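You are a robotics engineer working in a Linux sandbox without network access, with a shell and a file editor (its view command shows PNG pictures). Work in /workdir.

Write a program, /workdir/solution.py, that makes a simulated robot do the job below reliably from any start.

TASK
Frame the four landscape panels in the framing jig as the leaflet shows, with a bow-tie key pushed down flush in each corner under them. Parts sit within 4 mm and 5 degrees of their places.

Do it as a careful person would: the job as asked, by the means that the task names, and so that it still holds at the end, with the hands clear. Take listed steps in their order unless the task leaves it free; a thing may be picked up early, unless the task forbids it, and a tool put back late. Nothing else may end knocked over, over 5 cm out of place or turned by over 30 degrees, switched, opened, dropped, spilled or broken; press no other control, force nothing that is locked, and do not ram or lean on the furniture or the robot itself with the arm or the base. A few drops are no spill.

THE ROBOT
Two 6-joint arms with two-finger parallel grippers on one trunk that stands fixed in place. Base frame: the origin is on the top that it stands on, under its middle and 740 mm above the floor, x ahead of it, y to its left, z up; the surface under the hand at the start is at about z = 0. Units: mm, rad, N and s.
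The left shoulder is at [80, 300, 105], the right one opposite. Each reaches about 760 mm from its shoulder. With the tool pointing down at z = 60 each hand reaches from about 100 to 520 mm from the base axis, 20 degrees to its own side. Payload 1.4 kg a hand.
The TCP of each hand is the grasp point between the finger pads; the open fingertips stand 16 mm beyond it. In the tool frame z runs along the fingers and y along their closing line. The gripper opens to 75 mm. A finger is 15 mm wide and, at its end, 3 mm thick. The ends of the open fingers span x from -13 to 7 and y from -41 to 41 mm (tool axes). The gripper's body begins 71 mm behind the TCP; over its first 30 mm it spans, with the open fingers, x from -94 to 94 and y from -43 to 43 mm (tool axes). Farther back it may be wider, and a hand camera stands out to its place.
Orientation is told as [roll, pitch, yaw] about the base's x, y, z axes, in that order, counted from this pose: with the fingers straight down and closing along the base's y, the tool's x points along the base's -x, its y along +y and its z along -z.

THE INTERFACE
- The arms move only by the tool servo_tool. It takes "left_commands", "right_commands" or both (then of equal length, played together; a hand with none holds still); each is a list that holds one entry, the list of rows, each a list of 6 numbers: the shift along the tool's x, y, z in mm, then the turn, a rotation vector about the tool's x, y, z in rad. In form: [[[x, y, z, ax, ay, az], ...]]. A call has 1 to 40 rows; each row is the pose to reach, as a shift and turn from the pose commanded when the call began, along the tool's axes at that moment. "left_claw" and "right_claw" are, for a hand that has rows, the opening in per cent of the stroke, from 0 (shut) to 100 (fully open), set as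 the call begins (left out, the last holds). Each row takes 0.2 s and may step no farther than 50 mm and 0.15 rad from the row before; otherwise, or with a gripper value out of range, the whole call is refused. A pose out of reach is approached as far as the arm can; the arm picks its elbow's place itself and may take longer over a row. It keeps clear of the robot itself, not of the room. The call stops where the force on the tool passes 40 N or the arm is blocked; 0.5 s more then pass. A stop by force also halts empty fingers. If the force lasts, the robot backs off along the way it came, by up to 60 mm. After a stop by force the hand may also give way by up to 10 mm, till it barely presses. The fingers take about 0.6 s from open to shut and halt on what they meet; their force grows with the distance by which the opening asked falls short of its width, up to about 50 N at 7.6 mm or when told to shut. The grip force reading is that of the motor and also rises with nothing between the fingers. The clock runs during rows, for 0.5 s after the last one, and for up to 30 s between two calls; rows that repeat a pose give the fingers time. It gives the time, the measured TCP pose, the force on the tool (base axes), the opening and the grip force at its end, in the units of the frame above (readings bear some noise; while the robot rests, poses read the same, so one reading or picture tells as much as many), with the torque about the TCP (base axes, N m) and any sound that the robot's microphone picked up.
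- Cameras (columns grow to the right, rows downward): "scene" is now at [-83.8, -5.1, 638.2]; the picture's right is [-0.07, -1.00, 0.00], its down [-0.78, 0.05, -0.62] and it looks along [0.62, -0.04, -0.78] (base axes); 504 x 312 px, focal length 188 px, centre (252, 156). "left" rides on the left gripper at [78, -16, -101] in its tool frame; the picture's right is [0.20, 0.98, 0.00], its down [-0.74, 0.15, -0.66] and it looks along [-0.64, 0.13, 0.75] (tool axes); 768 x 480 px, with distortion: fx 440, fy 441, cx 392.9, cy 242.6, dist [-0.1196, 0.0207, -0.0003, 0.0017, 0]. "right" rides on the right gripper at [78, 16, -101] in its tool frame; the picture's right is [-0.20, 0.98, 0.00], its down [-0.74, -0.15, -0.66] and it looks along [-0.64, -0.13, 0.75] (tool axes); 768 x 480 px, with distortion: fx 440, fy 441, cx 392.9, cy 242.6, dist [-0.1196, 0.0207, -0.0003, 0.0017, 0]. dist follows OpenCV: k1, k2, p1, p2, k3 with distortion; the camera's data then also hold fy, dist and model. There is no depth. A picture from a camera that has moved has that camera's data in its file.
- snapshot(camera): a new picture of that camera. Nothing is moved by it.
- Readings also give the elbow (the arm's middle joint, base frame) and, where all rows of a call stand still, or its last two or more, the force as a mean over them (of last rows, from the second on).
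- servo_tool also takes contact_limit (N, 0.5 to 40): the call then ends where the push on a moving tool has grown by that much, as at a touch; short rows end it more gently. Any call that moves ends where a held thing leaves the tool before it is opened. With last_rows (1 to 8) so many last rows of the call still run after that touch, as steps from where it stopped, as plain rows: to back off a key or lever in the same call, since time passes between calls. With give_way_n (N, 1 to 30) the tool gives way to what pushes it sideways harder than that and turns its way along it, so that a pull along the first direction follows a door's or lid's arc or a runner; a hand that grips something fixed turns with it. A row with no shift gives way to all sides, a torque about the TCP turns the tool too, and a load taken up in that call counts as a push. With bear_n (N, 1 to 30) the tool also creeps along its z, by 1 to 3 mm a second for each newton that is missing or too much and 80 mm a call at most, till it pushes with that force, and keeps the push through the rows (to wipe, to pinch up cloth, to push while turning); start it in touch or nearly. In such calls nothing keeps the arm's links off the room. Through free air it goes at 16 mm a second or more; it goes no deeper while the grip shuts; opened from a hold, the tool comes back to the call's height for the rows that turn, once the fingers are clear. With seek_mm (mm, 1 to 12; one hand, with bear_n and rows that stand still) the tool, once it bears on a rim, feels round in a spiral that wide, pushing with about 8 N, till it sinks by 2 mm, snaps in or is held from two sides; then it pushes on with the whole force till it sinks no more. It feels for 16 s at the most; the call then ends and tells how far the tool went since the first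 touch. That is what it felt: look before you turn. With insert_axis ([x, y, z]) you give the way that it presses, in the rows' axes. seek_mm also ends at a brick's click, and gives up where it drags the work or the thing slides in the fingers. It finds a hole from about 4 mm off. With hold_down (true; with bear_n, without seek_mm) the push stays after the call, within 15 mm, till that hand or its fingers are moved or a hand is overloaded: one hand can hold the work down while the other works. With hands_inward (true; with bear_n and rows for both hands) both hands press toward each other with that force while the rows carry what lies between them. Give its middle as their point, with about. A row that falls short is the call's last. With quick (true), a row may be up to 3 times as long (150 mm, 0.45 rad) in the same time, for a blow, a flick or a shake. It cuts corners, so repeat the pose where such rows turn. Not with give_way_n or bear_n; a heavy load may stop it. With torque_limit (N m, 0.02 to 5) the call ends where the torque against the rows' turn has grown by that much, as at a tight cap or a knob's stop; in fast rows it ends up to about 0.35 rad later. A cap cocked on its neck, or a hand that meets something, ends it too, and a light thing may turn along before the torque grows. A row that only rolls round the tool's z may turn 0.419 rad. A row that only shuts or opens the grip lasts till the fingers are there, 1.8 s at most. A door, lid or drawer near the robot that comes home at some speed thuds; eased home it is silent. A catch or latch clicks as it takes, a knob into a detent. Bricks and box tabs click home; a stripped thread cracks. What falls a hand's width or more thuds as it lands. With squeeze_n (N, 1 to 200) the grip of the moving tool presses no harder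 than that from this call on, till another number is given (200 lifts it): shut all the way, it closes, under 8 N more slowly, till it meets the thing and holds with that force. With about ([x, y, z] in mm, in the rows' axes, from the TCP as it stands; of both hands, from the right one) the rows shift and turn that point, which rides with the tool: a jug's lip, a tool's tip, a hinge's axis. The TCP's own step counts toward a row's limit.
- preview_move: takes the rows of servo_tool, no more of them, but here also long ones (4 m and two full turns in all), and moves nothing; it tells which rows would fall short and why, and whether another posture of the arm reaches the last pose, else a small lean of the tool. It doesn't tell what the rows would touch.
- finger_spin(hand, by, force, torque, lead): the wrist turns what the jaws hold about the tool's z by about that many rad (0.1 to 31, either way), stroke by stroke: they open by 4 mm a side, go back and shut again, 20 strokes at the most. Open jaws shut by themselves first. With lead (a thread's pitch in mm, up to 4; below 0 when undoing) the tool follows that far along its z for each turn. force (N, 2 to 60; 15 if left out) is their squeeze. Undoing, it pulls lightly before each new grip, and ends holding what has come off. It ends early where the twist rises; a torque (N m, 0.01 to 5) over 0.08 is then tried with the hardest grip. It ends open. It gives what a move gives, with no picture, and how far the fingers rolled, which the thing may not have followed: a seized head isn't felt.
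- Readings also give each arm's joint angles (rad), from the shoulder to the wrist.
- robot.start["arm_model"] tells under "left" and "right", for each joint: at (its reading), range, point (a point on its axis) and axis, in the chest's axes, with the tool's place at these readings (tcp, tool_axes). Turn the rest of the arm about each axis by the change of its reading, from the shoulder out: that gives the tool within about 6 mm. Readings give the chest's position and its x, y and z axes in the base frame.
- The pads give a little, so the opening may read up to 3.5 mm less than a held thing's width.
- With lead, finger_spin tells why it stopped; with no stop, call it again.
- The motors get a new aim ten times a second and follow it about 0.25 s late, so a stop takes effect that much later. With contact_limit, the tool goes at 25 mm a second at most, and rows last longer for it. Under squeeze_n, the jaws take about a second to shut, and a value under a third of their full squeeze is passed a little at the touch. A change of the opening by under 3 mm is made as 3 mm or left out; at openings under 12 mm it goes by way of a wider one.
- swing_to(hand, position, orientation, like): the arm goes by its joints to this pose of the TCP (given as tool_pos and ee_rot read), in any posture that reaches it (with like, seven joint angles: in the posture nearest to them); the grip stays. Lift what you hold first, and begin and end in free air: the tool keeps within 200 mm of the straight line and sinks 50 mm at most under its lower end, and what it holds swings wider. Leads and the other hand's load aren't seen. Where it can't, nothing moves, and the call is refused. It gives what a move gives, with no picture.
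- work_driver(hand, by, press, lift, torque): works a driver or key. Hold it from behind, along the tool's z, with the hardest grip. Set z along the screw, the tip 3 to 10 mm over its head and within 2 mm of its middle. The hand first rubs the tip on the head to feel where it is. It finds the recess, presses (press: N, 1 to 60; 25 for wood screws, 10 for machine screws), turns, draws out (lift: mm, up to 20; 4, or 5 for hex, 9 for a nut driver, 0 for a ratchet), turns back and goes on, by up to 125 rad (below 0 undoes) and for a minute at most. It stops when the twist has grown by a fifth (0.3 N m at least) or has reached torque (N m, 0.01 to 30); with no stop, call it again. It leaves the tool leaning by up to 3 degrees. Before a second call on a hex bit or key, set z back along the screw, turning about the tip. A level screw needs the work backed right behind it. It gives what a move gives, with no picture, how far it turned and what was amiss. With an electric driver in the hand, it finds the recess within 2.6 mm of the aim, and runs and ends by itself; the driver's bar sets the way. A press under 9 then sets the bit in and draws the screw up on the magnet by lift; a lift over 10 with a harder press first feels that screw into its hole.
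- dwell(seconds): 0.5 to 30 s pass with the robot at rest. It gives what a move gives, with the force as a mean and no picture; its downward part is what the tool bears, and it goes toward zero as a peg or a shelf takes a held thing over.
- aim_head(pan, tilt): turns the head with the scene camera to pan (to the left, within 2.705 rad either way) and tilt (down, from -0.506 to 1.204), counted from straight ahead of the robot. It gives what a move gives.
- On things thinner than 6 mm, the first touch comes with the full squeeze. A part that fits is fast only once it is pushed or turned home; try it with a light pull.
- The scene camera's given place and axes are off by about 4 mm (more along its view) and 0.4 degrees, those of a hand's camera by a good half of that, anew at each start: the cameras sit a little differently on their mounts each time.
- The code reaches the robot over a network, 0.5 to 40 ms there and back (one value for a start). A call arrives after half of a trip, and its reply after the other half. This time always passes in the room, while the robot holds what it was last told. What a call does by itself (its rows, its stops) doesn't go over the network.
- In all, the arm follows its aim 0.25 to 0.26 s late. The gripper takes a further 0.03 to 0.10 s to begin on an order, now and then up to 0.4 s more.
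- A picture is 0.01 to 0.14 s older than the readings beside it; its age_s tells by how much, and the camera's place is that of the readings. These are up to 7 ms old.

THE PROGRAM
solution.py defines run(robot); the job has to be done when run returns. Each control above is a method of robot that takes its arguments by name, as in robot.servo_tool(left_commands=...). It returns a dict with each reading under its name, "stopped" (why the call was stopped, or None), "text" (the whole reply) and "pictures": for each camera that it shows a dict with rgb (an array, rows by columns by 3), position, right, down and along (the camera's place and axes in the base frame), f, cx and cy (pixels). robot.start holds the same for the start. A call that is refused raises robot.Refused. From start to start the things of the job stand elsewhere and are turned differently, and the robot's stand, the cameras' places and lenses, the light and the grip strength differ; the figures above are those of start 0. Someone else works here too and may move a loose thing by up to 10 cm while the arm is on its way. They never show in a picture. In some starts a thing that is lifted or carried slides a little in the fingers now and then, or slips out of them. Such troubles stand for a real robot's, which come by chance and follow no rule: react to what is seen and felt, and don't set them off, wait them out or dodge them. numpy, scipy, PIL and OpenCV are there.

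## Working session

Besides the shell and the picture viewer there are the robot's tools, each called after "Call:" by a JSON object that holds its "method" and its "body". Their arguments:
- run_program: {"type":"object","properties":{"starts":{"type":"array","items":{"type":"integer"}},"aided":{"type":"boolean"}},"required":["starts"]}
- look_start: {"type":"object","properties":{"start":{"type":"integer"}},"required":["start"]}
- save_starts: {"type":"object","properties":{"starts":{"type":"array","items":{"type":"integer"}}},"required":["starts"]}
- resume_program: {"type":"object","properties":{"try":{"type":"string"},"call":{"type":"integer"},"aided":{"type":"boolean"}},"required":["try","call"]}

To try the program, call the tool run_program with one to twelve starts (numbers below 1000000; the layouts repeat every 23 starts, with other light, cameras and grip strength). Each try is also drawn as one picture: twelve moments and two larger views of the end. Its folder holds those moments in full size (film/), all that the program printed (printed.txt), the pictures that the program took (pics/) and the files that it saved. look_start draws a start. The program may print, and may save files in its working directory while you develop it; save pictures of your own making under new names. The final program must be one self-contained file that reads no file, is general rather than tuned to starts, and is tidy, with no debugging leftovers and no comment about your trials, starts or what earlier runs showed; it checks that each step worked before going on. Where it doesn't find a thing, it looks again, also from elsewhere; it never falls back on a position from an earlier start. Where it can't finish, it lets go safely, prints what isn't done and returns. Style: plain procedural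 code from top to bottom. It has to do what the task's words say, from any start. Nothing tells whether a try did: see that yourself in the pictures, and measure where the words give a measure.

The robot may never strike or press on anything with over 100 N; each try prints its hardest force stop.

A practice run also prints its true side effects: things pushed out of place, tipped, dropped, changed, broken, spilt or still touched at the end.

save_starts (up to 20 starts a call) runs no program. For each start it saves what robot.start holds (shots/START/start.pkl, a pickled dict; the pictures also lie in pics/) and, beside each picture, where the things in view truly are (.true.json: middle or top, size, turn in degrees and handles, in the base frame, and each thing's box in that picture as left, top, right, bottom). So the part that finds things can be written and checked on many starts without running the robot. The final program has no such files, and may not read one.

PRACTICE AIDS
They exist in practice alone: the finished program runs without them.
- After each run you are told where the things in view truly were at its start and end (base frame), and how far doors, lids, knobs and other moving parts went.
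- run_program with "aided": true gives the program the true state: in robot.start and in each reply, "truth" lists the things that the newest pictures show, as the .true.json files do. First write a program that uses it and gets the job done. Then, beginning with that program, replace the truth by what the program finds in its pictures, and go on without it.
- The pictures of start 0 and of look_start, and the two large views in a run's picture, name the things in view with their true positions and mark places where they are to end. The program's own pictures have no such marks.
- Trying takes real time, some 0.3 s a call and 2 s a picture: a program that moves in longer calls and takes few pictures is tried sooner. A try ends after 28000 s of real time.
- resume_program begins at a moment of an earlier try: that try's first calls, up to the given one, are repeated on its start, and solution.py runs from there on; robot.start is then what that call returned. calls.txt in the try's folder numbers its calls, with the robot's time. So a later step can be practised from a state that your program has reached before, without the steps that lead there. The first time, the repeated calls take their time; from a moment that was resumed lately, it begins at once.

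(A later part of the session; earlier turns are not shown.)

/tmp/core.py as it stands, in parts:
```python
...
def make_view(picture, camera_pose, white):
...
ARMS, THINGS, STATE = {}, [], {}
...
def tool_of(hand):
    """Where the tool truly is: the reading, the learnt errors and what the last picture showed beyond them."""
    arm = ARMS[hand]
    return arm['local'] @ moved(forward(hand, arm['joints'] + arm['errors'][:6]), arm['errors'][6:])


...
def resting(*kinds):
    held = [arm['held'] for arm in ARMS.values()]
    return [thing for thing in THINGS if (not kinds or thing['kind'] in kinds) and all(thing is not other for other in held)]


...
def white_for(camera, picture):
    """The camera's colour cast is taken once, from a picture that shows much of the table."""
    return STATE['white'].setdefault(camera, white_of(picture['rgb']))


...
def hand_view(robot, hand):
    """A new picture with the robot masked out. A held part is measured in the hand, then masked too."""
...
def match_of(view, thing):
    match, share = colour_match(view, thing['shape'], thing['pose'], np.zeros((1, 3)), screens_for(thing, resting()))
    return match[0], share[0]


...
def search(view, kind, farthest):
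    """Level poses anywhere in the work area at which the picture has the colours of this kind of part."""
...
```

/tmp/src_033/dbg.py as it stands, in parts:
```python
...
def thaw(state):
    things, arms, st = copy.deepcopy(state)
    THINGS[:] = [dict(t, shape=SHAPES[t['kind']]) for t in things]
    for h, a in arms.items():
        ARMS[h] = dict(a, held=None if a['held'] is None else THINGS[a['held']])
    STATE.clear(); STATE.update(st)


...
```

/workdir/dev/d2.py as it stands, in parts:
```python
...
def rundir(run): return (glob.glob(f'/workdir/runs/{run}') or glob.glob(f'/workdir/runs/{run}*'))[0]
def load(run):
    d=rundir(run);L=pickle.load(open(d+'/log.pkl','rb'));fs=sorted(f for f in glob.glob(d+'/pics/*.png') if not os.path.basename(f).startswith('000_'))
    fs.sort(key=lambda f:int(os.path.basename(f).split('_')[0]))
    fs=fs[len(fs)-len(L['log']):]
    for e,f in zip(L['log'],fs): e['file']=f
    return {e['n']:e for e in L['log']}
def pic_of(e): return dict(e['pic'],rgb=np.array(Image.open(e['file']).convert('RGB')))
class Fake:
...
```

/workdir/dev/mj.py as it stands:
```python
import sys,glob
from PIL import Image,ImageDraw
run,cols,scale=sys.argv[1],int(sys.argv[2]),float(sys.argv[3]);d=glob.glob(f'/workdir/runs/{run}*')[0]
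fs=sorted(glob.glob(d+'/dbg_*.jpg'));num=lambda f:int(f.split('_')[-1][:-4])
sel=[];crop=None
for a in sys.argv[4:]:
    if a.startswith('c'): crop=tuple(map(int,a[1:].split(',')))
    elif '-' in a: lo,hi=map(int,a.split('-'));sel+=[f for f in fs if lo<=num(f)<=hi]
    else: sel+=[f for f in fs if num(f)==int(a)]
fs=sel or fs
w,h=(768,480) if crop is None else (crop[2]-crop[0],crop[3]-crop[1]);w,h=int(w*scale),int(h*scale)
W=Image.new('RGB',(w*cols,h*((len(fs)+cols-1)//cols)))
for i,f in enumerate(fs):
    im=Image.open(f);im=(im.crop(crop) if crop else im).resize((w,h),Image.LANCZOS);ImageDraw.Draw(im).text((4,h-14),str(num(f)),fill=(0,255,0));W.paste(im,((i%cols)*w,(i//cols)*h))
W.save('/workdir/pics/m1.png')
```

```bash
cd /workdir; cat > /tmp/t.py <<'E'
import glob,re,pickle,numpy as np
n=0;bad=[]
for f in sorted(glob.glob('/workdir/runs/03[013]*/dbg.txt')):
    if 'start19' in f and '033' in f: continue
    L=open(f).read().splitlines(); final=False
    for i,l in enumerate(L):
        if ' PLAN ' in l: final='final' in l; kind=l.split()[2]
        if ' picked ' in l and final and i+2<len(L) and ' look ' in L[i+1] and 'held' in L[i+1]:
            n+=1
            seen=re.findall(r'\b(ji|lo|sh)0\.\d+',L[i+1].split('|')[0])
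            if not seen or (kind in('long',) and 'ji' not in seen): bad.append((f.split('/')[3],kind,L[i+1][:120],L[i+2][:120]))
print(n,len(bad))
for b in bad: print(b)
mx=[]
for f in sorted(glob.glob('/workdir/runs/033*/log.pkl')):
    L=pickle.load(open(f,'rb'))['log']
    m=np.array([abs(e['state'][1][e['camera']]['lag']).max() for e in L if e['camera']!='scene'])
    print(f.split('/')[3],np.percentile(m,[50,90,99,100]).round(3))
E
python3 /tmp/t.py
```

```text
283 50
('031_start0', 'long', ' 155.2 look 77 r loc[-0.2 0.9 1.5 0.1 -0.3 0.1] gr0.89 lo0.93 bo0.89 | held 0.93 off[-2.5 -0.1 55.8 -0.6 -0.2 -0.1]', ' 163.4 look 81 r loc[-0.1 0.1 1.4 0.2 -0.2 0.1] ji0.79 lo0.92 bo0.92 | held 0.93 off[-1.9 2.4 20.7 -0.2 0.4 0.0] TRUE[-1')
('031_start1', 'long', ' 100.5 look 41 r loc[0.0 0.0 0.0 0.0 0.0 0.0]  | held 0.93 off[-0.2 -2.0 50.2 -0.7 0.1 -0.1]', ' 106.0 look 44 r loc[-0.1 -2.1 -0.3 -0.6 -0.3 0.3] ji0.75 | held 0.91 off[4.0 4.4 21.3 0.2 -0.6 0.3] TRUE[3.0 4.0 19.4 t')
('031_start1', 'long', ' 156.8 look 80 r loc[-0.1 0.1 1.2 0.0 -0.2 -0.0] lo0.91 bo0.88 | held 0.89 off[-2.0 2.0 50.7 0.0 0.3 0.2]', ' 164.8 look 84 r loc[0.6 -1.3 1.3 -0.1 -0.3 -0.0] ji0.80 lo0.92 bo0.88 | held 0.89 off[-1.6 4.1 22.4 0.1 0.3 -0.1] TRUE[')
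('031_start1', 'short', ' 211.7 look 111 l loc[-0.7 -0.8 -0.2 0.0 0.0 -0.1] bl0.92 | held 0.91 off[3.9 1.4 51.2 -0.4 -0.2 -0.2]', ' 217.1 look 114 l loc[-0.8 -0.3 -1.2 0.4 0.1 -0.0] bl0.90 lo0.97 bo0.88 | held 0.88 off[0.2 -5.3 41.2 -0.8 -0.2 0.3]')
('031_start1', 'yellow', ' 755.0 look 440 l loc[0.0 0.1 -0.1 -0.1 -0.1 0.0] gr0.79 bo0.88 | held 0.86 off[-1.0 -1.7 42.3 -0.8 -0.6 -0.4]', ' 762.9 look 444 l loc[0.1 0.0 -0.1 -0.1 -0.1 0.0]  | held 0.87 off[-0.4 -0.1 18.0 -0.0 0.2 -0.0] TRUE[-1.4 0.0 15.4 t1 y')
('031_start10', 'long', ' 168.4 look 88 r loc[-0.3 -0.5 0.8 -0.1 -0.1 0.1] lo0.94 bo0.80 | held 0.92 off[-4.4 2.9 50.2 1.0 1.1 -0.4]', ' 176.4 look 92 r loc[0.9 -1.4 1.6 0.1 -0.3 0.1] ji0.78 lo0.91 bo0.84 | held 0.90 off[-0.6 3.4 20.8 0.0 0.1 0.1] TRUE[-2.')
('031_start10', 'yellow', ' 773.0 look 431 l loc[-0.2 -0.4 -0.4 -0.0 0.2 -0.1] gr0.87 | held 0.93 off[-0.2 -3.6 32.1 -0.5 -0.2 -0.6]', ' 780.7 look 435 l loc[-1.1 -0.3 -1.1 0.1 0.2 -0.0] gr0.90 bo0.78 | held 0.93 off[-0.5 -1.7 17.6 -0.3 0.4 -0.0] TRUE[-2.4')
('031_start10', 'blue', ' 907.5 look 504 r loc[-0.9 -0.1 1.0 0.2 0.0 0.1] or0.94 bo0.93 ye0.91 | held 0.94 off[-0.4 -2.5 35.6 -0.1 0.3 0.5]', ' 915.4 look 508 r loc[-0.8 0.2 0.7 0.2 -0.0 0.0] or0.95 bo0.91 ye0.92 | held 0.94 off[0.2 0.8 19.3 0.1 0.1 -0.1] TRUE[-0')
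('031_start11', 'long', ' 150.7 look 75 r loc[-0.3 0.7 0.9 0.1 -0.2 0.0] gr0.86 lo0.91 sh0.91 bo0.90 or0.88 | held 0.92 off[-2.3 -2.1 56.7 -0.2 0', ' 156.5 look 78 r loc[-0.4 0.1 0.5 0.3 -0.1 0.1] ji0.70 gr0.86 lo0.90 sh0.94 bo0.89 or0.81 | held 0.92 off[-1.1 3.0 22.0 ')
('031_start11', 'short', ' 211.8 look 112 l loc[0.0 0.0 0.0 0.0 0.0 0.0]  | held 0.93 off[-1.6 -3.5 53.3 -0.5 0.3 -0.6]', ' 219.6 look 116 l loc[0.0 0.0 0.0 0.0 0.0 0.0]  | held 0.95 off[-0.0 -5.2 44.3 -0.2 -0.0 -0.1]')
('031_start11', 'key', ' 691.2 look 400 l loc[0.0 0.0 0.0 0.0 0.0 0.0]  | held 0.67 off[3.6 -1.2 49.1 -0.0 -0.2 -0.2]', ' 700.0 look 404 l loc[0.0 0.0 0.0 0.0 0.0 0.0]  | held 0.53 off[4.0 5.2 21.9 11.9 -6.7 0.2] TRUE[1.4 -6.2 19.9 t13 y0]')
('031_start11', 'yellow', '1400.5 look 725 l loc[-1.3 2.0 -2.1 0.6 0.1 -0.1] gr0.91 | held 0.94 off[-3.6 4.0 33.1 1.1 0.6 -0.2]', '1408.4 look 729 l loc[0.2 2.8 -3.2 1.0 0.3 0.1] sh0.96 lo0.83 bo0.83 gr0.92 | held 0.93 off[0.9 0.8 21.0 0.1 0.4 0.0] TR')
('031_start11', 'orange', '1488.4 look 769 l loc[0.1 1.4 -2.4 0.7 0.2 0.1] ye0.95 bo0.70 | held 0.87 off[0.0 5.8 31.1 1.9 0.4 0.3]', '1496.2 look 773 l loc[-0.5 0.0 -2.0 0.6 0.4 -0.1] ye0.94 sh0.96 bo0.71 | held 0.89 off[0.6 -2.2 23.0 -0.2 0.1 -0.0] TRUE')
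('031_start11', 'blue', '1527.9 look 795 l loc[-0.9 0.7 -0.7 0.4 0.2 -0.1] ye0.84 bo0.62 or0.92 | held 0.78 off[-4.9 2.2 33.6 0.9 0.4 -0.1]', '1535.7 look 799 l loc[-0.1 0.6 -1.4 0.5 0.3 -0.0] ye0.81 bo0.72 or0.95 | held 0.92 off[1.6 0.7 17.9 0.4 0.3 0.2] TRUE[0.')
('031_start13', 'long', ' 170.2 look 85 r loc[-0.2 -0.8 1.0 -0.0 -0.0 -0.1] lo0.91 bo0.82 | held 0.88 off[-5.3 2.6 49.2 0.3 0.9 -0.4]', ' 178.1 look 89 r loc[-0.8 0.5 0.4 0.1 -0.1 0.0] ji0.73 lo0.91 bo0.80 | held 0.87 off[1.0 5.2 20.4 -0.1 -0.0 0.0] TRUE[-2')
('031_start13', 'yellow', ' 787.3 look 449 l loc[0.0 0.1 0.1 0.0 -0.0 0.0] gr0.89 | held 0.89 off[-0.4 0.2 35.1 0.0 0.0 0.4]', ' 795.3 look 453 l loc[-0.6 0.1 -0.7 0.1 0.2 -0.0] bo0.81 | held 0.91 off[0.1 -1.6 18.9 -0.6 0.0 -0.1] TRUE[-0.4 -1.0 17.')
('031_start13', 'blue', ' 909.1 look 517 r loc[-1.5 -0.2 1.1 0.0 0.2 0.1] or0.94 bo0.93 ye0.90 | held 0.90 off[-0.5 -1.7 33.7 1.4 0.1 0.3]', ' 916.8 look 521 r loc[-0.2 0.2 0.8 -0.0 -0.1 0.1] or0.95 bo0.91 ye0.90 | held 0.91 off[0.6 1.5 20.7 0.4 -0.2 -0.1] TRUE[')
('031_start14', 'short', ' 280.4 look 153 r loc[1.4 0.4 0.0 0.2 -0.4 0.0] gr0.71 bo0.92 | held 0.85 off[5.1 1.1 52.4 0.6 -0.8 -0.1]', ' 285.8 look 156 r loc[1.7 0.8 0.9 0.5 -0.5 -0.3] gr0.76 lo0.96 bo0.92 | held 0.84 off[1.4 -2.9 44.3 0.1 -0.2 -0.1]')
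('031_start15', 'long', ' 152.2 look 76 r loc[0.3 -0.1 0.1 -0.2 -0.1 -0.1] lo0.94 bo0.84 | held 0.91 off[-2.2 0.3 51.1 0.5 0.8 -0.2]', ' 160.2 look 80 r loc[-0.4 -0.5 0.3 -0.2 -0.0 0.1] ji0.78 lo0.92 bo0.87 | held 0.92 off[-1.5 3.9 22.2 -0.1 0.1 0.2] TRUE[')
('031_start15', 'short', ' 230.1 look 125 l loc[-1.3 0.1 -1.7 0.3 0.3 -0.1] bl0.93 bo0.94 | held 0.85 off[6.6 -0.3 48.7 -0.4 -1.1 -0.6]', ' 237.9 look 129 l loc[-1.2 -0.2 -1.7 0.4 0.3 -0.1] bl0.94 lo0.95 bo0.94 | held 0.90 off[0.3 -3.4 43.2 -0.1 -0.2 0.1]')
('031_start15', 'blue', ' 850.9 look 508 r loc[-0.4 0.9 0.3 -0.0 0.1 0.2] ye0.94 or0.94 bo0.88 | held 0.88 off[-1.7 -4.9 31.8 -1.6 -0.5 0.7]', ' 858.6 look 512 r loc[-0.4 0.3 -0.3 -0.0 0.1 0.1] ye0.84 or0.94 bo0.87 | held 0.87 off[0.0 -0.2 19.1 -0.1 0.2 0.1] TRUE[')
('031_start16', 'long', ' 159.5 look 79 r loc[-0.3 -0.1 1.1 -0.1 -0.0 -0.0] lo0.91 bo0.87 | held 0.93 off[-5.6 4.7 50.2 0.3 0.9 -0.1]', ' 167.6 look 83 r loc[0.5 -0.8 1.5 -0.1 -0.2 0.0] ji0.76 lo0.89 bo0.81 | held 0.92 off[-0.9 3.0 22.6 -0.1 0.2 0.0] TRUE[-')
('031_start19', 'short', ' 313.0 look 174 r loc[0.3 0.7 0.2 0.2 -0.4 -0.0] gr0.90 or0.91 bo0.90 | held 0.81 off[4.4 2.4 49.9 -0.6 -1.8 0.2]', ' 318.2 look 177 r loc[1.0 0.6 0.7 0.6 -0.5 -0.0] gr0.91 or0.93 lo0.97 bo0.92 | held 0.89 off[0.9 -4.7 43.0 0.6 -0.3 -0.0')
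('031_start2', 'long', ' 167.9 look 84 r loc[-0.5 -0.5 0.5 -0.1 0.1 0.0] lo0.92 bo0.79 | held 0.91 off[-5.5 4.0 50.8 1.3 1.1 -0.3]', ' 175.9 look 88 r loc[0.2 -0.5 0.5 -0.0 0.0 -0.0] lo0.93 bo0.76 | held 0.91 off[-0.4 4.5 21.4 0.1 0.2 -0.0] TRUE[-1.0 4.0')
('031_start2', 'short', ' 290.2 look 158 r loc[1.1 0.1 0.6 0.0 -0.5 0.0] gr0.88 bo0.92 or0.92 | held 0.83 off[2.6 -1.6 53.1 -0.5 -0.5 0.1]', ' 298.0 look 162 r loc[1.8 -0.1 0.8 0.4 -0.6 0.0] gr0.89 lo0.96 bo0.80 or0.92 | held 0.88 off[1.1 -3.7 44.7 0.4 -0.1 0.0]')
('031_start2', 'blue', '1099.5 look 616 r loc[0.3 0.7 0.8 0.0 -0.2 0.2] ye0.91 bo0.92 or0.94 | held 0.91 off[-1.5 -0.1 36.9 -0.0 0.3 0.7]', '1104.9 look 619 r loc[0.3 -0.3 0.2 0.0 -0.1 -0.1] ye0.91 bo0.93 or0.95 | held 0.91 off[1.8 0.8 19.0 -0.2 -0.1 -0.3] TRUE')
('031_start4', 'blue', ' 876.8 look 522 r loc[-0.7 0.6 -0.4 -0.0 0.1 0.2] ye0.94 or0.94 bo0.88 | held 0.81 off[-0.6 -7.9 27.2 -1.5 -0.6 0.3] TRU', ' 884.4 look 526 r loc[-0.3 0.4 -0.5 0.0 0.1 0.0] ye0.92 or0.88 bo0.88 | held 0.82 off[0.5 1.3 20.5 0.3 -0.0 -0.4] TRUE[1')
('031_start5', 'long', ' 145.5 look 71 r loc[-0.1 0.1 1.2 -0.1 0.1 -0.2] lo0.92 bo0.88 | held 0.91 off[-2.4 1.5 50.9 0.9 0.4 -0.1]', ' 151.0 look 74 r loc[0.2 -0.7 1.1 -0.1 -0.1 0.1] ji0.77 lo0.93 bo0.89 | held 0.88 off[-1.4 4.2 21.3 -0.1 0.2 0.2] TRUE[-')
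('031_start5', 'short', ' 268.3 look 146 r loc[1.3 0.4 0.4 -0.1 -0.4 0.1] gr0.74 bo0.88 | held 0.78 off[4.6 1.6 52.6 -0.0 -0.7 -0.1]', ' 276.2 look 150 r loc[1.5 1.2 1.1 0.2 -0.4 -0.1] gr0.83 lo0.97 bo0.86 | held 0.86 off[1.0 -3.0 44.0 0.1 -0.0 -0.3]')
('031_start5', 'yellow', ' 669.7 look 380 l loc[-0.5 -0.8 -0.9 0.0 0.1 0.0] gr0.88 bo0.89 | held 0.90 off[0.2 -0.1 37.7 2.6 -4.2 0.2]', ' 677.8 look 384 l loc[-0.2 -0.6 -2.1 0.4 0.3 -0.0] gr0.91 sh0.93 lo0.95 bo0.88 | held 0.92 off[-0.0 -0.0 17.0 -0.3 0.6 -')
('033_start0', 'long', ' 145.2 look 75 r loc[-0.3 0.8 1.4 0.1 -0.2 0.1] gr0.90 lo0.92 bo0.91 | held 0.93 off[-3.1 -0.7 54.5 -0.8 0.3 -0.2]', ' 153.4 look 79 r loc[-0.3 -0.1 1.7 0.2 -0.1 0.1] ji0.72 lo0.92 bo0.92 | held 0.92 off[-1.0 3.1 21.4 0.1 0.2 -0.0] TRUE[-')
('033_start10', 'long', ' 141.7 look 70 r loc[-0.4 -0.4 0.9 -0.2 -0.0 0.0] lo0.94 bo0.83 | held 0.91 off[-2.8 -0.4 51.9 0.2 0.9 -0.4]', ' 149.8 look 74 r loc[0.4 -1.4 1.9 -0.1 -0.2 0.1] ji0.75 lo0.92 bo0.84 | held 0.92 off[-1.2 3.2 23.2 -0.1 0.1 0.2] TRUE[-')
('033_start10', 'blue', '2051.1 look 1039 r loc[-1.0 0.5 0.7 0.1 -0.0 0.1] or0.95 bo0.93 ye0.89 | held 0.93 off[2.7 -3.7 37.9 -0.1 -0.1 0.2]', '2059.0 look 1043 r loc[-0.7 -0.9 0.4 0.0 0.0 -0.2] or0.95 bo0.92 ye0.90 | held 0.93 off[1.5 0.3 19.7 -0.0 0.1 -0.1] TRUE')
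('033_start11', 'long', ' 138.8 look 70 r loc[-0.7 0.8 0.4 0.2 -0.2 0.0] gr0.86 lo0.92 sh0.90 bo0.89 or0.93 | held 0.92 off[-2.9 -1.5 47.9 -1.0 -', ' 146.8 look 74 r loc[-0.3 0.2 0.3 0.2 -0.2 -0.0] ji0.74 gr0.84 lo0.89 sh0.93 bo0.89 or0.83 | held 0.94 off[-1.1 1.7 21.2')
('033_start11', 'blue', '1996.7 look 954 l loc[-0.1 0.0 0.3 0.3 0.1 0.0] ye0.81 bo0.78 or0.91 | held 0.87 off[-4.4 2.1 33.0 1.2 0.6 -0.3]', '2004.6 look 958 l loc[0.3 -0.1 -0.7 0.4 0.1 0.0] ye0.91 bo0.77 or0.95 | held 0.83 off[0.5 0.7 19.6 -0.3 0.0 0.3] TRUE[-0')
('033_start14', 'blue', '1794.1 look 916 r loc[-1.0 1.1 0.3 -0.0 0.1 0.3] ye0.93 or0.95 bo0.92 | held 0.81 off[-0.1 -7.9 28.1 -1.6 -0.6 0.7] TRUE', '1802.0 look 920 r loc[-0.5 0.6 -0.1 0.0 0.2 0.1] ye0.87 or0.96 bo0.91 | held 0.80 off[0.8 0.5 20.6 -0.0 0.1 -0.3] TRUE[1')
('033_start16', 'long', ' 152.7 look 80 r loc[0.2 -0.1 0.7 -0.1 -0.1 -0.1] lo0.89 bo0.88 | held 0.93 off[-3.8 2.1 51.1 0.4 0.8 -0.4]', ' 160.7 look 84 r loc[0.7 -0.7 1.2 -0.1 -0.2 -0.1] ji0.79 lo0.86 bo0.72 | held 0.92 off[-0.6 2.6 20.8 -0.2 0.2 0.1] TRUE[')
('033_start16', 'blue', '1377.5 look 674 r loc[-0.3 0.8 0.2 0.2 -0.1 0.1] or0.91 bo0.94 ye0.93 | held 0.78 off[-0.5 -4.7 37.8 -0.8 0.1 0.6]', '1385.5 look 678 r loc[-0.3 1.4 0.1 0.1 -0.2 0.2] or0.94 bo0.93 ye0.92 | held 0.79 off[-0.2 -0.1 19.6 -0.0 -0.2 0.0] TRUE')
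('033_start17', 'long', ' 175.7 look 93 r loc[0.2 0.4 1.3 -0.0 -0.1 -0.2] bo0.86 lo0.92 | held 0.92 off[-2.3 0.9 52.1 0.5 0.3 -0.4]', ' 181.4 look 96 r loc[0.2 -0.4 1.6 0.2 -0.2 0.0] ji0.77 bo0.82 lo0.92 | held 0.92 off[-1.5 3.9 21.6 0.1 0.1 0.3] TRUE[-2.')
('033_start17', 'blue', '1479.4 look 751 r loc[-0.6 0.5 -0.3 0.1 0.2 0.1] ye0.93 bo0.91 or0.94 | held 0.77 off[0.2 -5.7 27.3 -2.0 -1.0 0.9] TRUE[', '1487.2 look 755 r loc[0.0 0.6 -0.2 0.0 0.0 0.0] ye0.88 bo0.87 or0.94 | held 0.75 off[0.4 1.1 19.6 0.3 -0.2 -0.2] TRUE[1.')
('033_start18', 'key', ' 590.4 look 299 r loc[1.3 -0.8 -1.1 -0.2 -0.2 -0.2] ye0.92 bo0.93 | held 0.79 off[-0.5 0.6 48.4 0.5 -0.0 -0.2]', ' 596.5 look 302 r loc[1.3 -0.9 -0.4 -0.1 -0.3 0.0] ye0.92 lo0.96 bo0.87 ke0.50 | held 0.63 off[4.2 4.4 20.7 11.5 -6.2 0.')
('033_start2', 'long', ' 182.0 look 93 r loc[-0.3 -0.2 0.5 0.0 0.1 0.0] bo0.77 lo0.91 | held 0.93 off[-4.6 1.8 49.3 1.0 1.1 -0.4]', ' 190.2 look 97 r loc[0.2 -0.3 0.7 0.0 0.1 -0.0] bo0.79 lo0.91 | held 0.92 off[-0.9 3.6 20.9 0.3 0.1 -0.4] TRUE[-1.0 3.0 ')
('033_start2', 'blue', '1511.4 look 720 r loc[0.2 0.2 0.8 0.1 -0.0 0.0] ye0.91 or0.94 bo0.89 | held 0.92 off[-1.7 -0.8 35.9 -0.2 0.3 0.5]', '1519.5 look 724 r loc[-0.4 0.6 0.2 0.0 0.0 0.1] ye0.88 or0.95 bo0.86 | held 0.91 off[-0.3 -0.9 19.3 -0.1 -0.0 0.1] TRUE[')
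('033_start20', 'long', ' 158.7 look 84 r loc[-0.1 -0.2 0.6 -0.1 -0.1 -0.0] lo0.91 bo0.88 | held 0.91 off[-2.0 1.4 51.9 0.3 0.8 -0.2]', ' 164.4 look 87 r loc[0.5 -0.7 0.7 -0.1 -0.2 0.0] ji0.82 lo0.92 bo0.87 | held 0.91 off[-0.4 2.2 22.0 -0.2 0.1 0.1] TRUE[0')
('033_start20', 'blue', '1356.0 look 659 r loc[-0.8 0.9 0.7 0.1 0.1 0.3] ye0.93 or0.95 bo0.90 | held 0.69 off[-1.6 -4.1 31.6 -1.0 0.2 0.6]', '1361.3 look 662 r loc[-0.2 0.9 0.3 0.1 -0.0 0.2] ye0.92 or0.90 bo0.88 | held 0.91 off[0.6 -0.1 18.4 -1.1 0.1 -0.0] TRUE[')
('033_start22', 'long', ' 141.7 look 70 r loc[0.1 -0.6 0.6 -0.1 -0.0 -0.0] lo0.94 | held 0.91 off[-3.3 3.3 49.2 0.8 0.7 -0.0]', ' 149.8 look 74 r loc[0.6 -0.9 1.9 -0.2 -0.3 0.0] ji0.74 lo0.92 | held 0.92 off[-0.2 4.7 22.9 -0.0 0.1 0.1] TRUE[0.0 5.0 ')
('033_start22', 'blue', '1618.0 look 813 r loc[-1.0 0.4 0.7 0.1 0.0 0.1] ye0.83 or0.94 bo0.92 | held 0.94 off[-1.2 -1.8 37.2 -0.2 0.2 0.6]', '1623.6 look 816 r loc[-0.4 -0.0 0.3 0.2 0.0 -0.0] ye0.83 or0.93 bo0.92 | held 0.92 off[0.0 1.2 19.1 -0.0 0.2 -0.1] TRUE[')
('033_start4', 'long', '  99.5 look 41 r loc[0.1 -0.1 -0.0 -0.0 -0.0 -0.0] ke0.77 | held 0.91 off[0.9 -3.9 52.0 -0.7 -0.4 -0.1]', ' 105.2 look 44 r loc[0.0 0.0 0.7 0.1 -0.2 0.1] lo0.61 ke0.77 | held 0.87 off[-0.2 3.3 21.7 -0.1 -0.1 0.2] TRUE[0.0 1.0 2')
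('033_start4', 'long', ' 174.1 look 89 r loc[-0.0 -0.4 1.4 -0.0 -0.2 -0.1] lo0.94 bo0.85 | held 0.93 off[-4.3 1.8 49.2 0.9 0.8 -0.4]', ' 182.0 look 93 r loc[0.9 -0.9 1.4 0.0 -0.3 -0.1] ji0.75 lo0.92 bo0.87 | held 0.93 off[-0.9 3.4 21.0 -0.2 -0.0 -0.0] TRUE')
('033_start4', 'blue', '1516.1 look 782 r loc[-0.4 -0.0 -0.0 0.0 0.1 -0.1] ye0.91 | held 0.93 off[2.2 -2.1 34.1 -0.2 -0.0 -0.5]', '1521.3 look 785 r loc[-0.1 -0.1 0.4 -0.1 -0.0 -0.1] ye0.91 bo0.92 or0.89 | held 0.93 off[0.4 1.1 20.9 -0.1 -0.1 0.1] TRU')
033_start0 [0.004 0.02  0.025 0.025]
033_start10 [0.004 0.024 0.05  0.05 ]
033_start11 [0.004 0.009 0.024 0.029]
033_start14 [0.004 0.01  0.015 0.016]
033_start16 [0.004 0.01  0.015 0.015]
033_start17 [0.004 0.008 0.01  0.01 ]
033_start18 [0.004 0.013 0.018 0.038]
033_start19 [0.009 0.012 0.021 0.022]
033_start2 [0.004 0.009 0.014 0.016]
033_start20 [0.004 0.009 0.018 0.019]
033_start22 [0.003 0.008 0.012 0.013]
033_start4 [0.004 0.009 0.012 0.012]
```

```bash
cd /workdir; cat > dev/t80.py <<'E'
exec(open('/workdir/dev/d2.py').read())
import re
for run in sys.argv[1:]:
    L=load(run); out=[]
    for l in open(rundir(run)+'/dbg.txt'):
        m=re.match(r'\s*\S+ look (\d+) ',l)
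        if not m or re.search(r'\bji0\.',l): continue
        n=int(m.group(1))
        if run.endswith('19') and n>130: break
        e=L[n]; thaw(e['state']); hand=e['camera']
        fixed=[t for t in resting() if t['kind']=='jig' or t['placed']]
        if len(fixed)>1 and re.search(r'\b(lo|sh|gr|ye|or)0\.',l): continue
        view=make_view(pic_of(e),tool_of(hand)@ARMS[hand]['mount'],white_for(hand,pic_of(e)))
        if not any(match_of(view,t)[1]>0.1 for t in fixed): continue
        view=hand_view(Fake(e),hand)
        ms=np.array([match_of(view,t) for t in fixed])
        if ms[:,1].max()>0.1:
            i=ms[:,1].argmax(); out.append('%d:%s%.2f/%.2f'%(n,fixed[i]['kind'][:2],*ms[i]))
    print(run,' '.join(out))
E
(python3 dev/t80.py 033_start19 033_start4 033_start17 033_start18 > /tmp/a.txt &  python3 dev/t80.py 033_start11 033_start14 033_start2 033_start22 > /tmp/b.txt; wait; cat /tmp/a.txt /tmp/b.txt) 2>&1 | cut -c1-900
```

```text
033_start19 8:ji0.23/0.66 19:ji0.30/0.88 25:ji0.16/0.32 27:ji-0.04/0.34 33:ji-0.05/0.19 37:ji0.00/0.26 39:ji0.00/0.20 42:ji-0.02/0.30 44:ji0.09/0.33 47:ji0.11/0.31 50:ji0.04/0.28 54:ji0.05/0.34 59:ji0.05/0.32 64:ji0.04/0.31 69:ji0.03/0.31 76:ji0.12/0.65 78:ji0.12/0.71 80:ji0.11/0.40 84:ji0.03/0.35 86:ji0.04/0.31 89:ji0.10/0.35 91:ji0.08/0.33 95:ji0.11/0.31 98:ji0.03/0.28 102:ji0.06/0.31 107:ji0.08/0.30 112:ji0.07/0.30 117:ji0.04/0.30 124:ji0.10/0.62 126:ji0.13/0.64 128:ji0.11/0.38
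033_start4 10:ji0.27/0.76 12:ji0.30/0.27 23:ji0.54/0.35 25:ji0.34/0.35 31:ji0.46/0.19 34:ji0.36/0.26 36:ji0.34/0.19 39:ji0.37/0.29 41:ji0.48/0.35 44:ji0.51/0.31 47:ji0.57/0.29 51:ji0.42/0.33 56:ji0.49/0.34 61:ji0.47/0.34 66:ji0.50/0.34 417:lo0.54/0.12
033_start17 8:ji0.13/0.72 19:ji0.19/0.89 33:ji0.45/0.19 37:ji0.49/0.26
033_start18 19:ji0.19/0.60 228:sh0.57/0.62 232:sh0.58/0.62 714:lo0.58/0.20 901:ji0.47/0.11
033_start11 8:ji0.26/0.74 19:ji0.25/0.57 887:lo0.62/0.64
033_start14 8:ji0.20/0.70 10:ji0.18/0.72 19:ji0.17/0.88 666:ji0.49/0.20 670:ji0.45/0.11
033_start2 8:ji0.20/0.66 10:ji0.15/0.80 19:ji0.15/0.74 23:ji0.27/0.60
033_start22 8:ji0.35/0.66 10:ji0.13/0.80 33:ji0.40/0.17
```

```bash
cd /workdir; cat dev/t65.py; awk '$1<150' runs/033_start4/dbg.txt | grep -v ease | cut -c1-150 | head -32; python3 dev/mj.py 033_start4 2 0.8 10 23 47 56
```

```text
exec(open('/workdir/dev/d2.py').read())
# replay looks, showing registration
ims=[]
for a in sys.argv[1:]:
    run,n=a.split(':');e=load(run)[int(n)];thaw(e['state']);hand=e['camera']
    before=tool_of(hand);t0=time.time()
    view=look.__closure__[1].cell_contents(Fake(e),hand) if 0 else [c.cell_contents for c in look.__closure__ if callable(c.cell_contents) and c.cell_contents.__name__=='look'][0](Fake(e),hand)
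    print(a,six(change(before,tool_of(hand))),' '.join('%s%.2f'%(t['kind'][:2],t['agreement']) for t in resting() if t['seen']),'%.1fs'%(time.time()-t0))
    ims.append(overlay(view,resting())[::-1,::-1])
sheet(ims,cols=2,scale=.8)
   4.8 mount left True [0.4 0.5 -2.2 -0.2 -0.1 0.1]
   8.3 mount right True [0.2 1.2 -4.6 0.0 0.1 -0.0]
   9.5 survey 6 ji(325,-150,90) gr(362,-513,175) ye(257,229,2) or(278,-512,179) bl(341,234,6) sh(424,249,93) sh(447,-525,88) lo(314,86,3) lo(332,-366,
  25.8 look 8 l loc[0.0 -0.1 -0.1 -0.0 -0.0 -0.0] ji0.69 lo0.84
  30.3 look 10 l loc[0.1 -0.3 0.8 -0.1 -0.1 0.0] ye0.94 bl0.94 sh0.90 lo0.91
  33.9 look 12 l loc[1.1 -0.6 2.2 0.2 -0.8 0.0] ye0.96 bl0.95 sh0.88 lo0.91 bo0.75
  39.8 look 14 l loc[0.7 1.6 1.5 0.2 -0.6 0.1] ye0.93 bl0.76 bo0.77 ke0.83
  44.9 look 16 l loc[-0.7 0.6 -1.1 -0.1 0.6 0.1] ji0.69 ye0.94 bl0.92 lo0.85
  60.3 look 19 r loc[0.2 0.5 0.0 -0.1 -0.1 0.0] ji0.61 lo0.96
  65.6 look 21 r loc[-0.0 0.5 1.4 0.4 -0.3 0.2] ye0.95 bl0.84 bo0.78 ke0.75
  68.8 look 23 r loc[0.0 0.0 0.0 0.0 0.0 0.0] 
  76.5 look 25 r loc[-1.2 -1.4 0.7 -0.5 0.1 -0.0] gr0.92 or0.94 lo0.86
  81.4 look 27 r loc[-1.5 -1.3 0.0 -0.5 0.3 0.0] gr0.92 or0.92 sh0.88 lo0.80 ke0.72
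  83.9 look 29 r loc[-1.8 -0.1 1.1 -0.4 0.2 0.1] gr0.94 or0.90 ke0.87 ke0.73
  83.9 PLAN long [ 329. -367.] right final [ 251. -151.] pitch 9 cost 0.1 open 27.8
  87.4 look 31 r loc[-0.5 -1.4 -1.6 0.0 0.2 -0.3] gr0.95 or0.93 sh0.91 lo0.92 bo0.76
  91.5 look 34 r loc[-0.2 -0.2 -1.0 -0.0 0.1 -0.0] gr0.95 or0.93 sh0.93 lo0.95 bo0.76
  93.1 look 36 r loc[-0.5 -0.3 -0.7 -0.0 0.2 0.1] gr0.94 or0.92 sh0.89 lo0.91
  96.2 look 39 r loc[0.3 -0.5 -0.4 0.1 0.0 -0.0] gr0.90 or0.89 sh0.94 | held 0.88
  96.2 picked w 9.5 grip err [1.1 0.0 -1.2 0.1 -0.4 0.1]
  99.5 look 41 r loc[0.1 -0.1 -0.0 -0.0 -0.0 -0.0] ke0.77 | held 0.91 off[0.9 -3.9 52.0 -0.7 -0.4 -0.1]
 105.2 look 44 r loc[0.0 0.0 0.7 0.1 -0.2 0.1] lo0.61 ke0.77 | held 0.87 off[-0.2 3.3 21.7 -0.1 -0.1 0.2] TRUE[0.0 1.0 22.4 t1 y1]
 109.4 look 47 r loc[-0.2 0.0 0.1 0.0 0.0 0.0] ke0.78 | held 0.87 off[2.8 2.0 -0.4 -0.6 -0.6 -0.4] TRUE[2.0 1.0 0.4 t0 y0]
 115.7 look 51 r loc[0.1 0.1 0.5 -0.0 -0.1 0.0] lo0.57 lo0.84 ke0.81 TRUE[2.0 1.0 0.4 t0 y0] | off[2.7 1.7 -0.2 -0.7 -0.6 -0.3]
 123.5 look 56 r loc[0.1 0.0 0.3 0.0 -0.1 0.0] lo0.87 ke0.80 TRUE[2.0 0.0 0.4 t0 y0] | off[2.7 1.3 -0.2 -0.7 -0.6 -0.3]
 131.0 look 61 r loc[0.4 -0.0 0.5 0.0 -0.1 -0.0] lo0.57 lo0.87 ke0.80 TRUE[2.0 0.0 0.4 t0 y0] | off[2.5 1.3 -0.1 -0.7 -0.6 -0.2]
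 138.5 look 66 r loc[-0.3 0.3 0.7 0.1 -0.2 0.1] lo0.68 lo0.88 ke0.79 TRUE[2.0 0.0 0.4 t0 y0] | off[2.7 1.5 0.3 -0.5 -0.6 -0.3]
 143.8 look 71 r loc[-0.9 -0.1 1.5 -0.0 -0.4 0.1] ji0.86 lo0.95 lo0.84 bo0.83 ke0.77 TRUE[1.0 0.0 0.4 t0 y0] | off[1.6 0.4 1.7 0.0 -0.5 -0.1]
 143.8 DONE long 1 call 71
 143.8 PLAN long [319.  81.] right final [ 402. -154.] pitch 17 cost 0.3 open 27.8
 147.0 look 73 r loc[-0.4 -1.0 0.6 0.1 0.1 0.0] ji0.78 bl0.94 sh0.91
 147.0 DONE long 1 call 73
```

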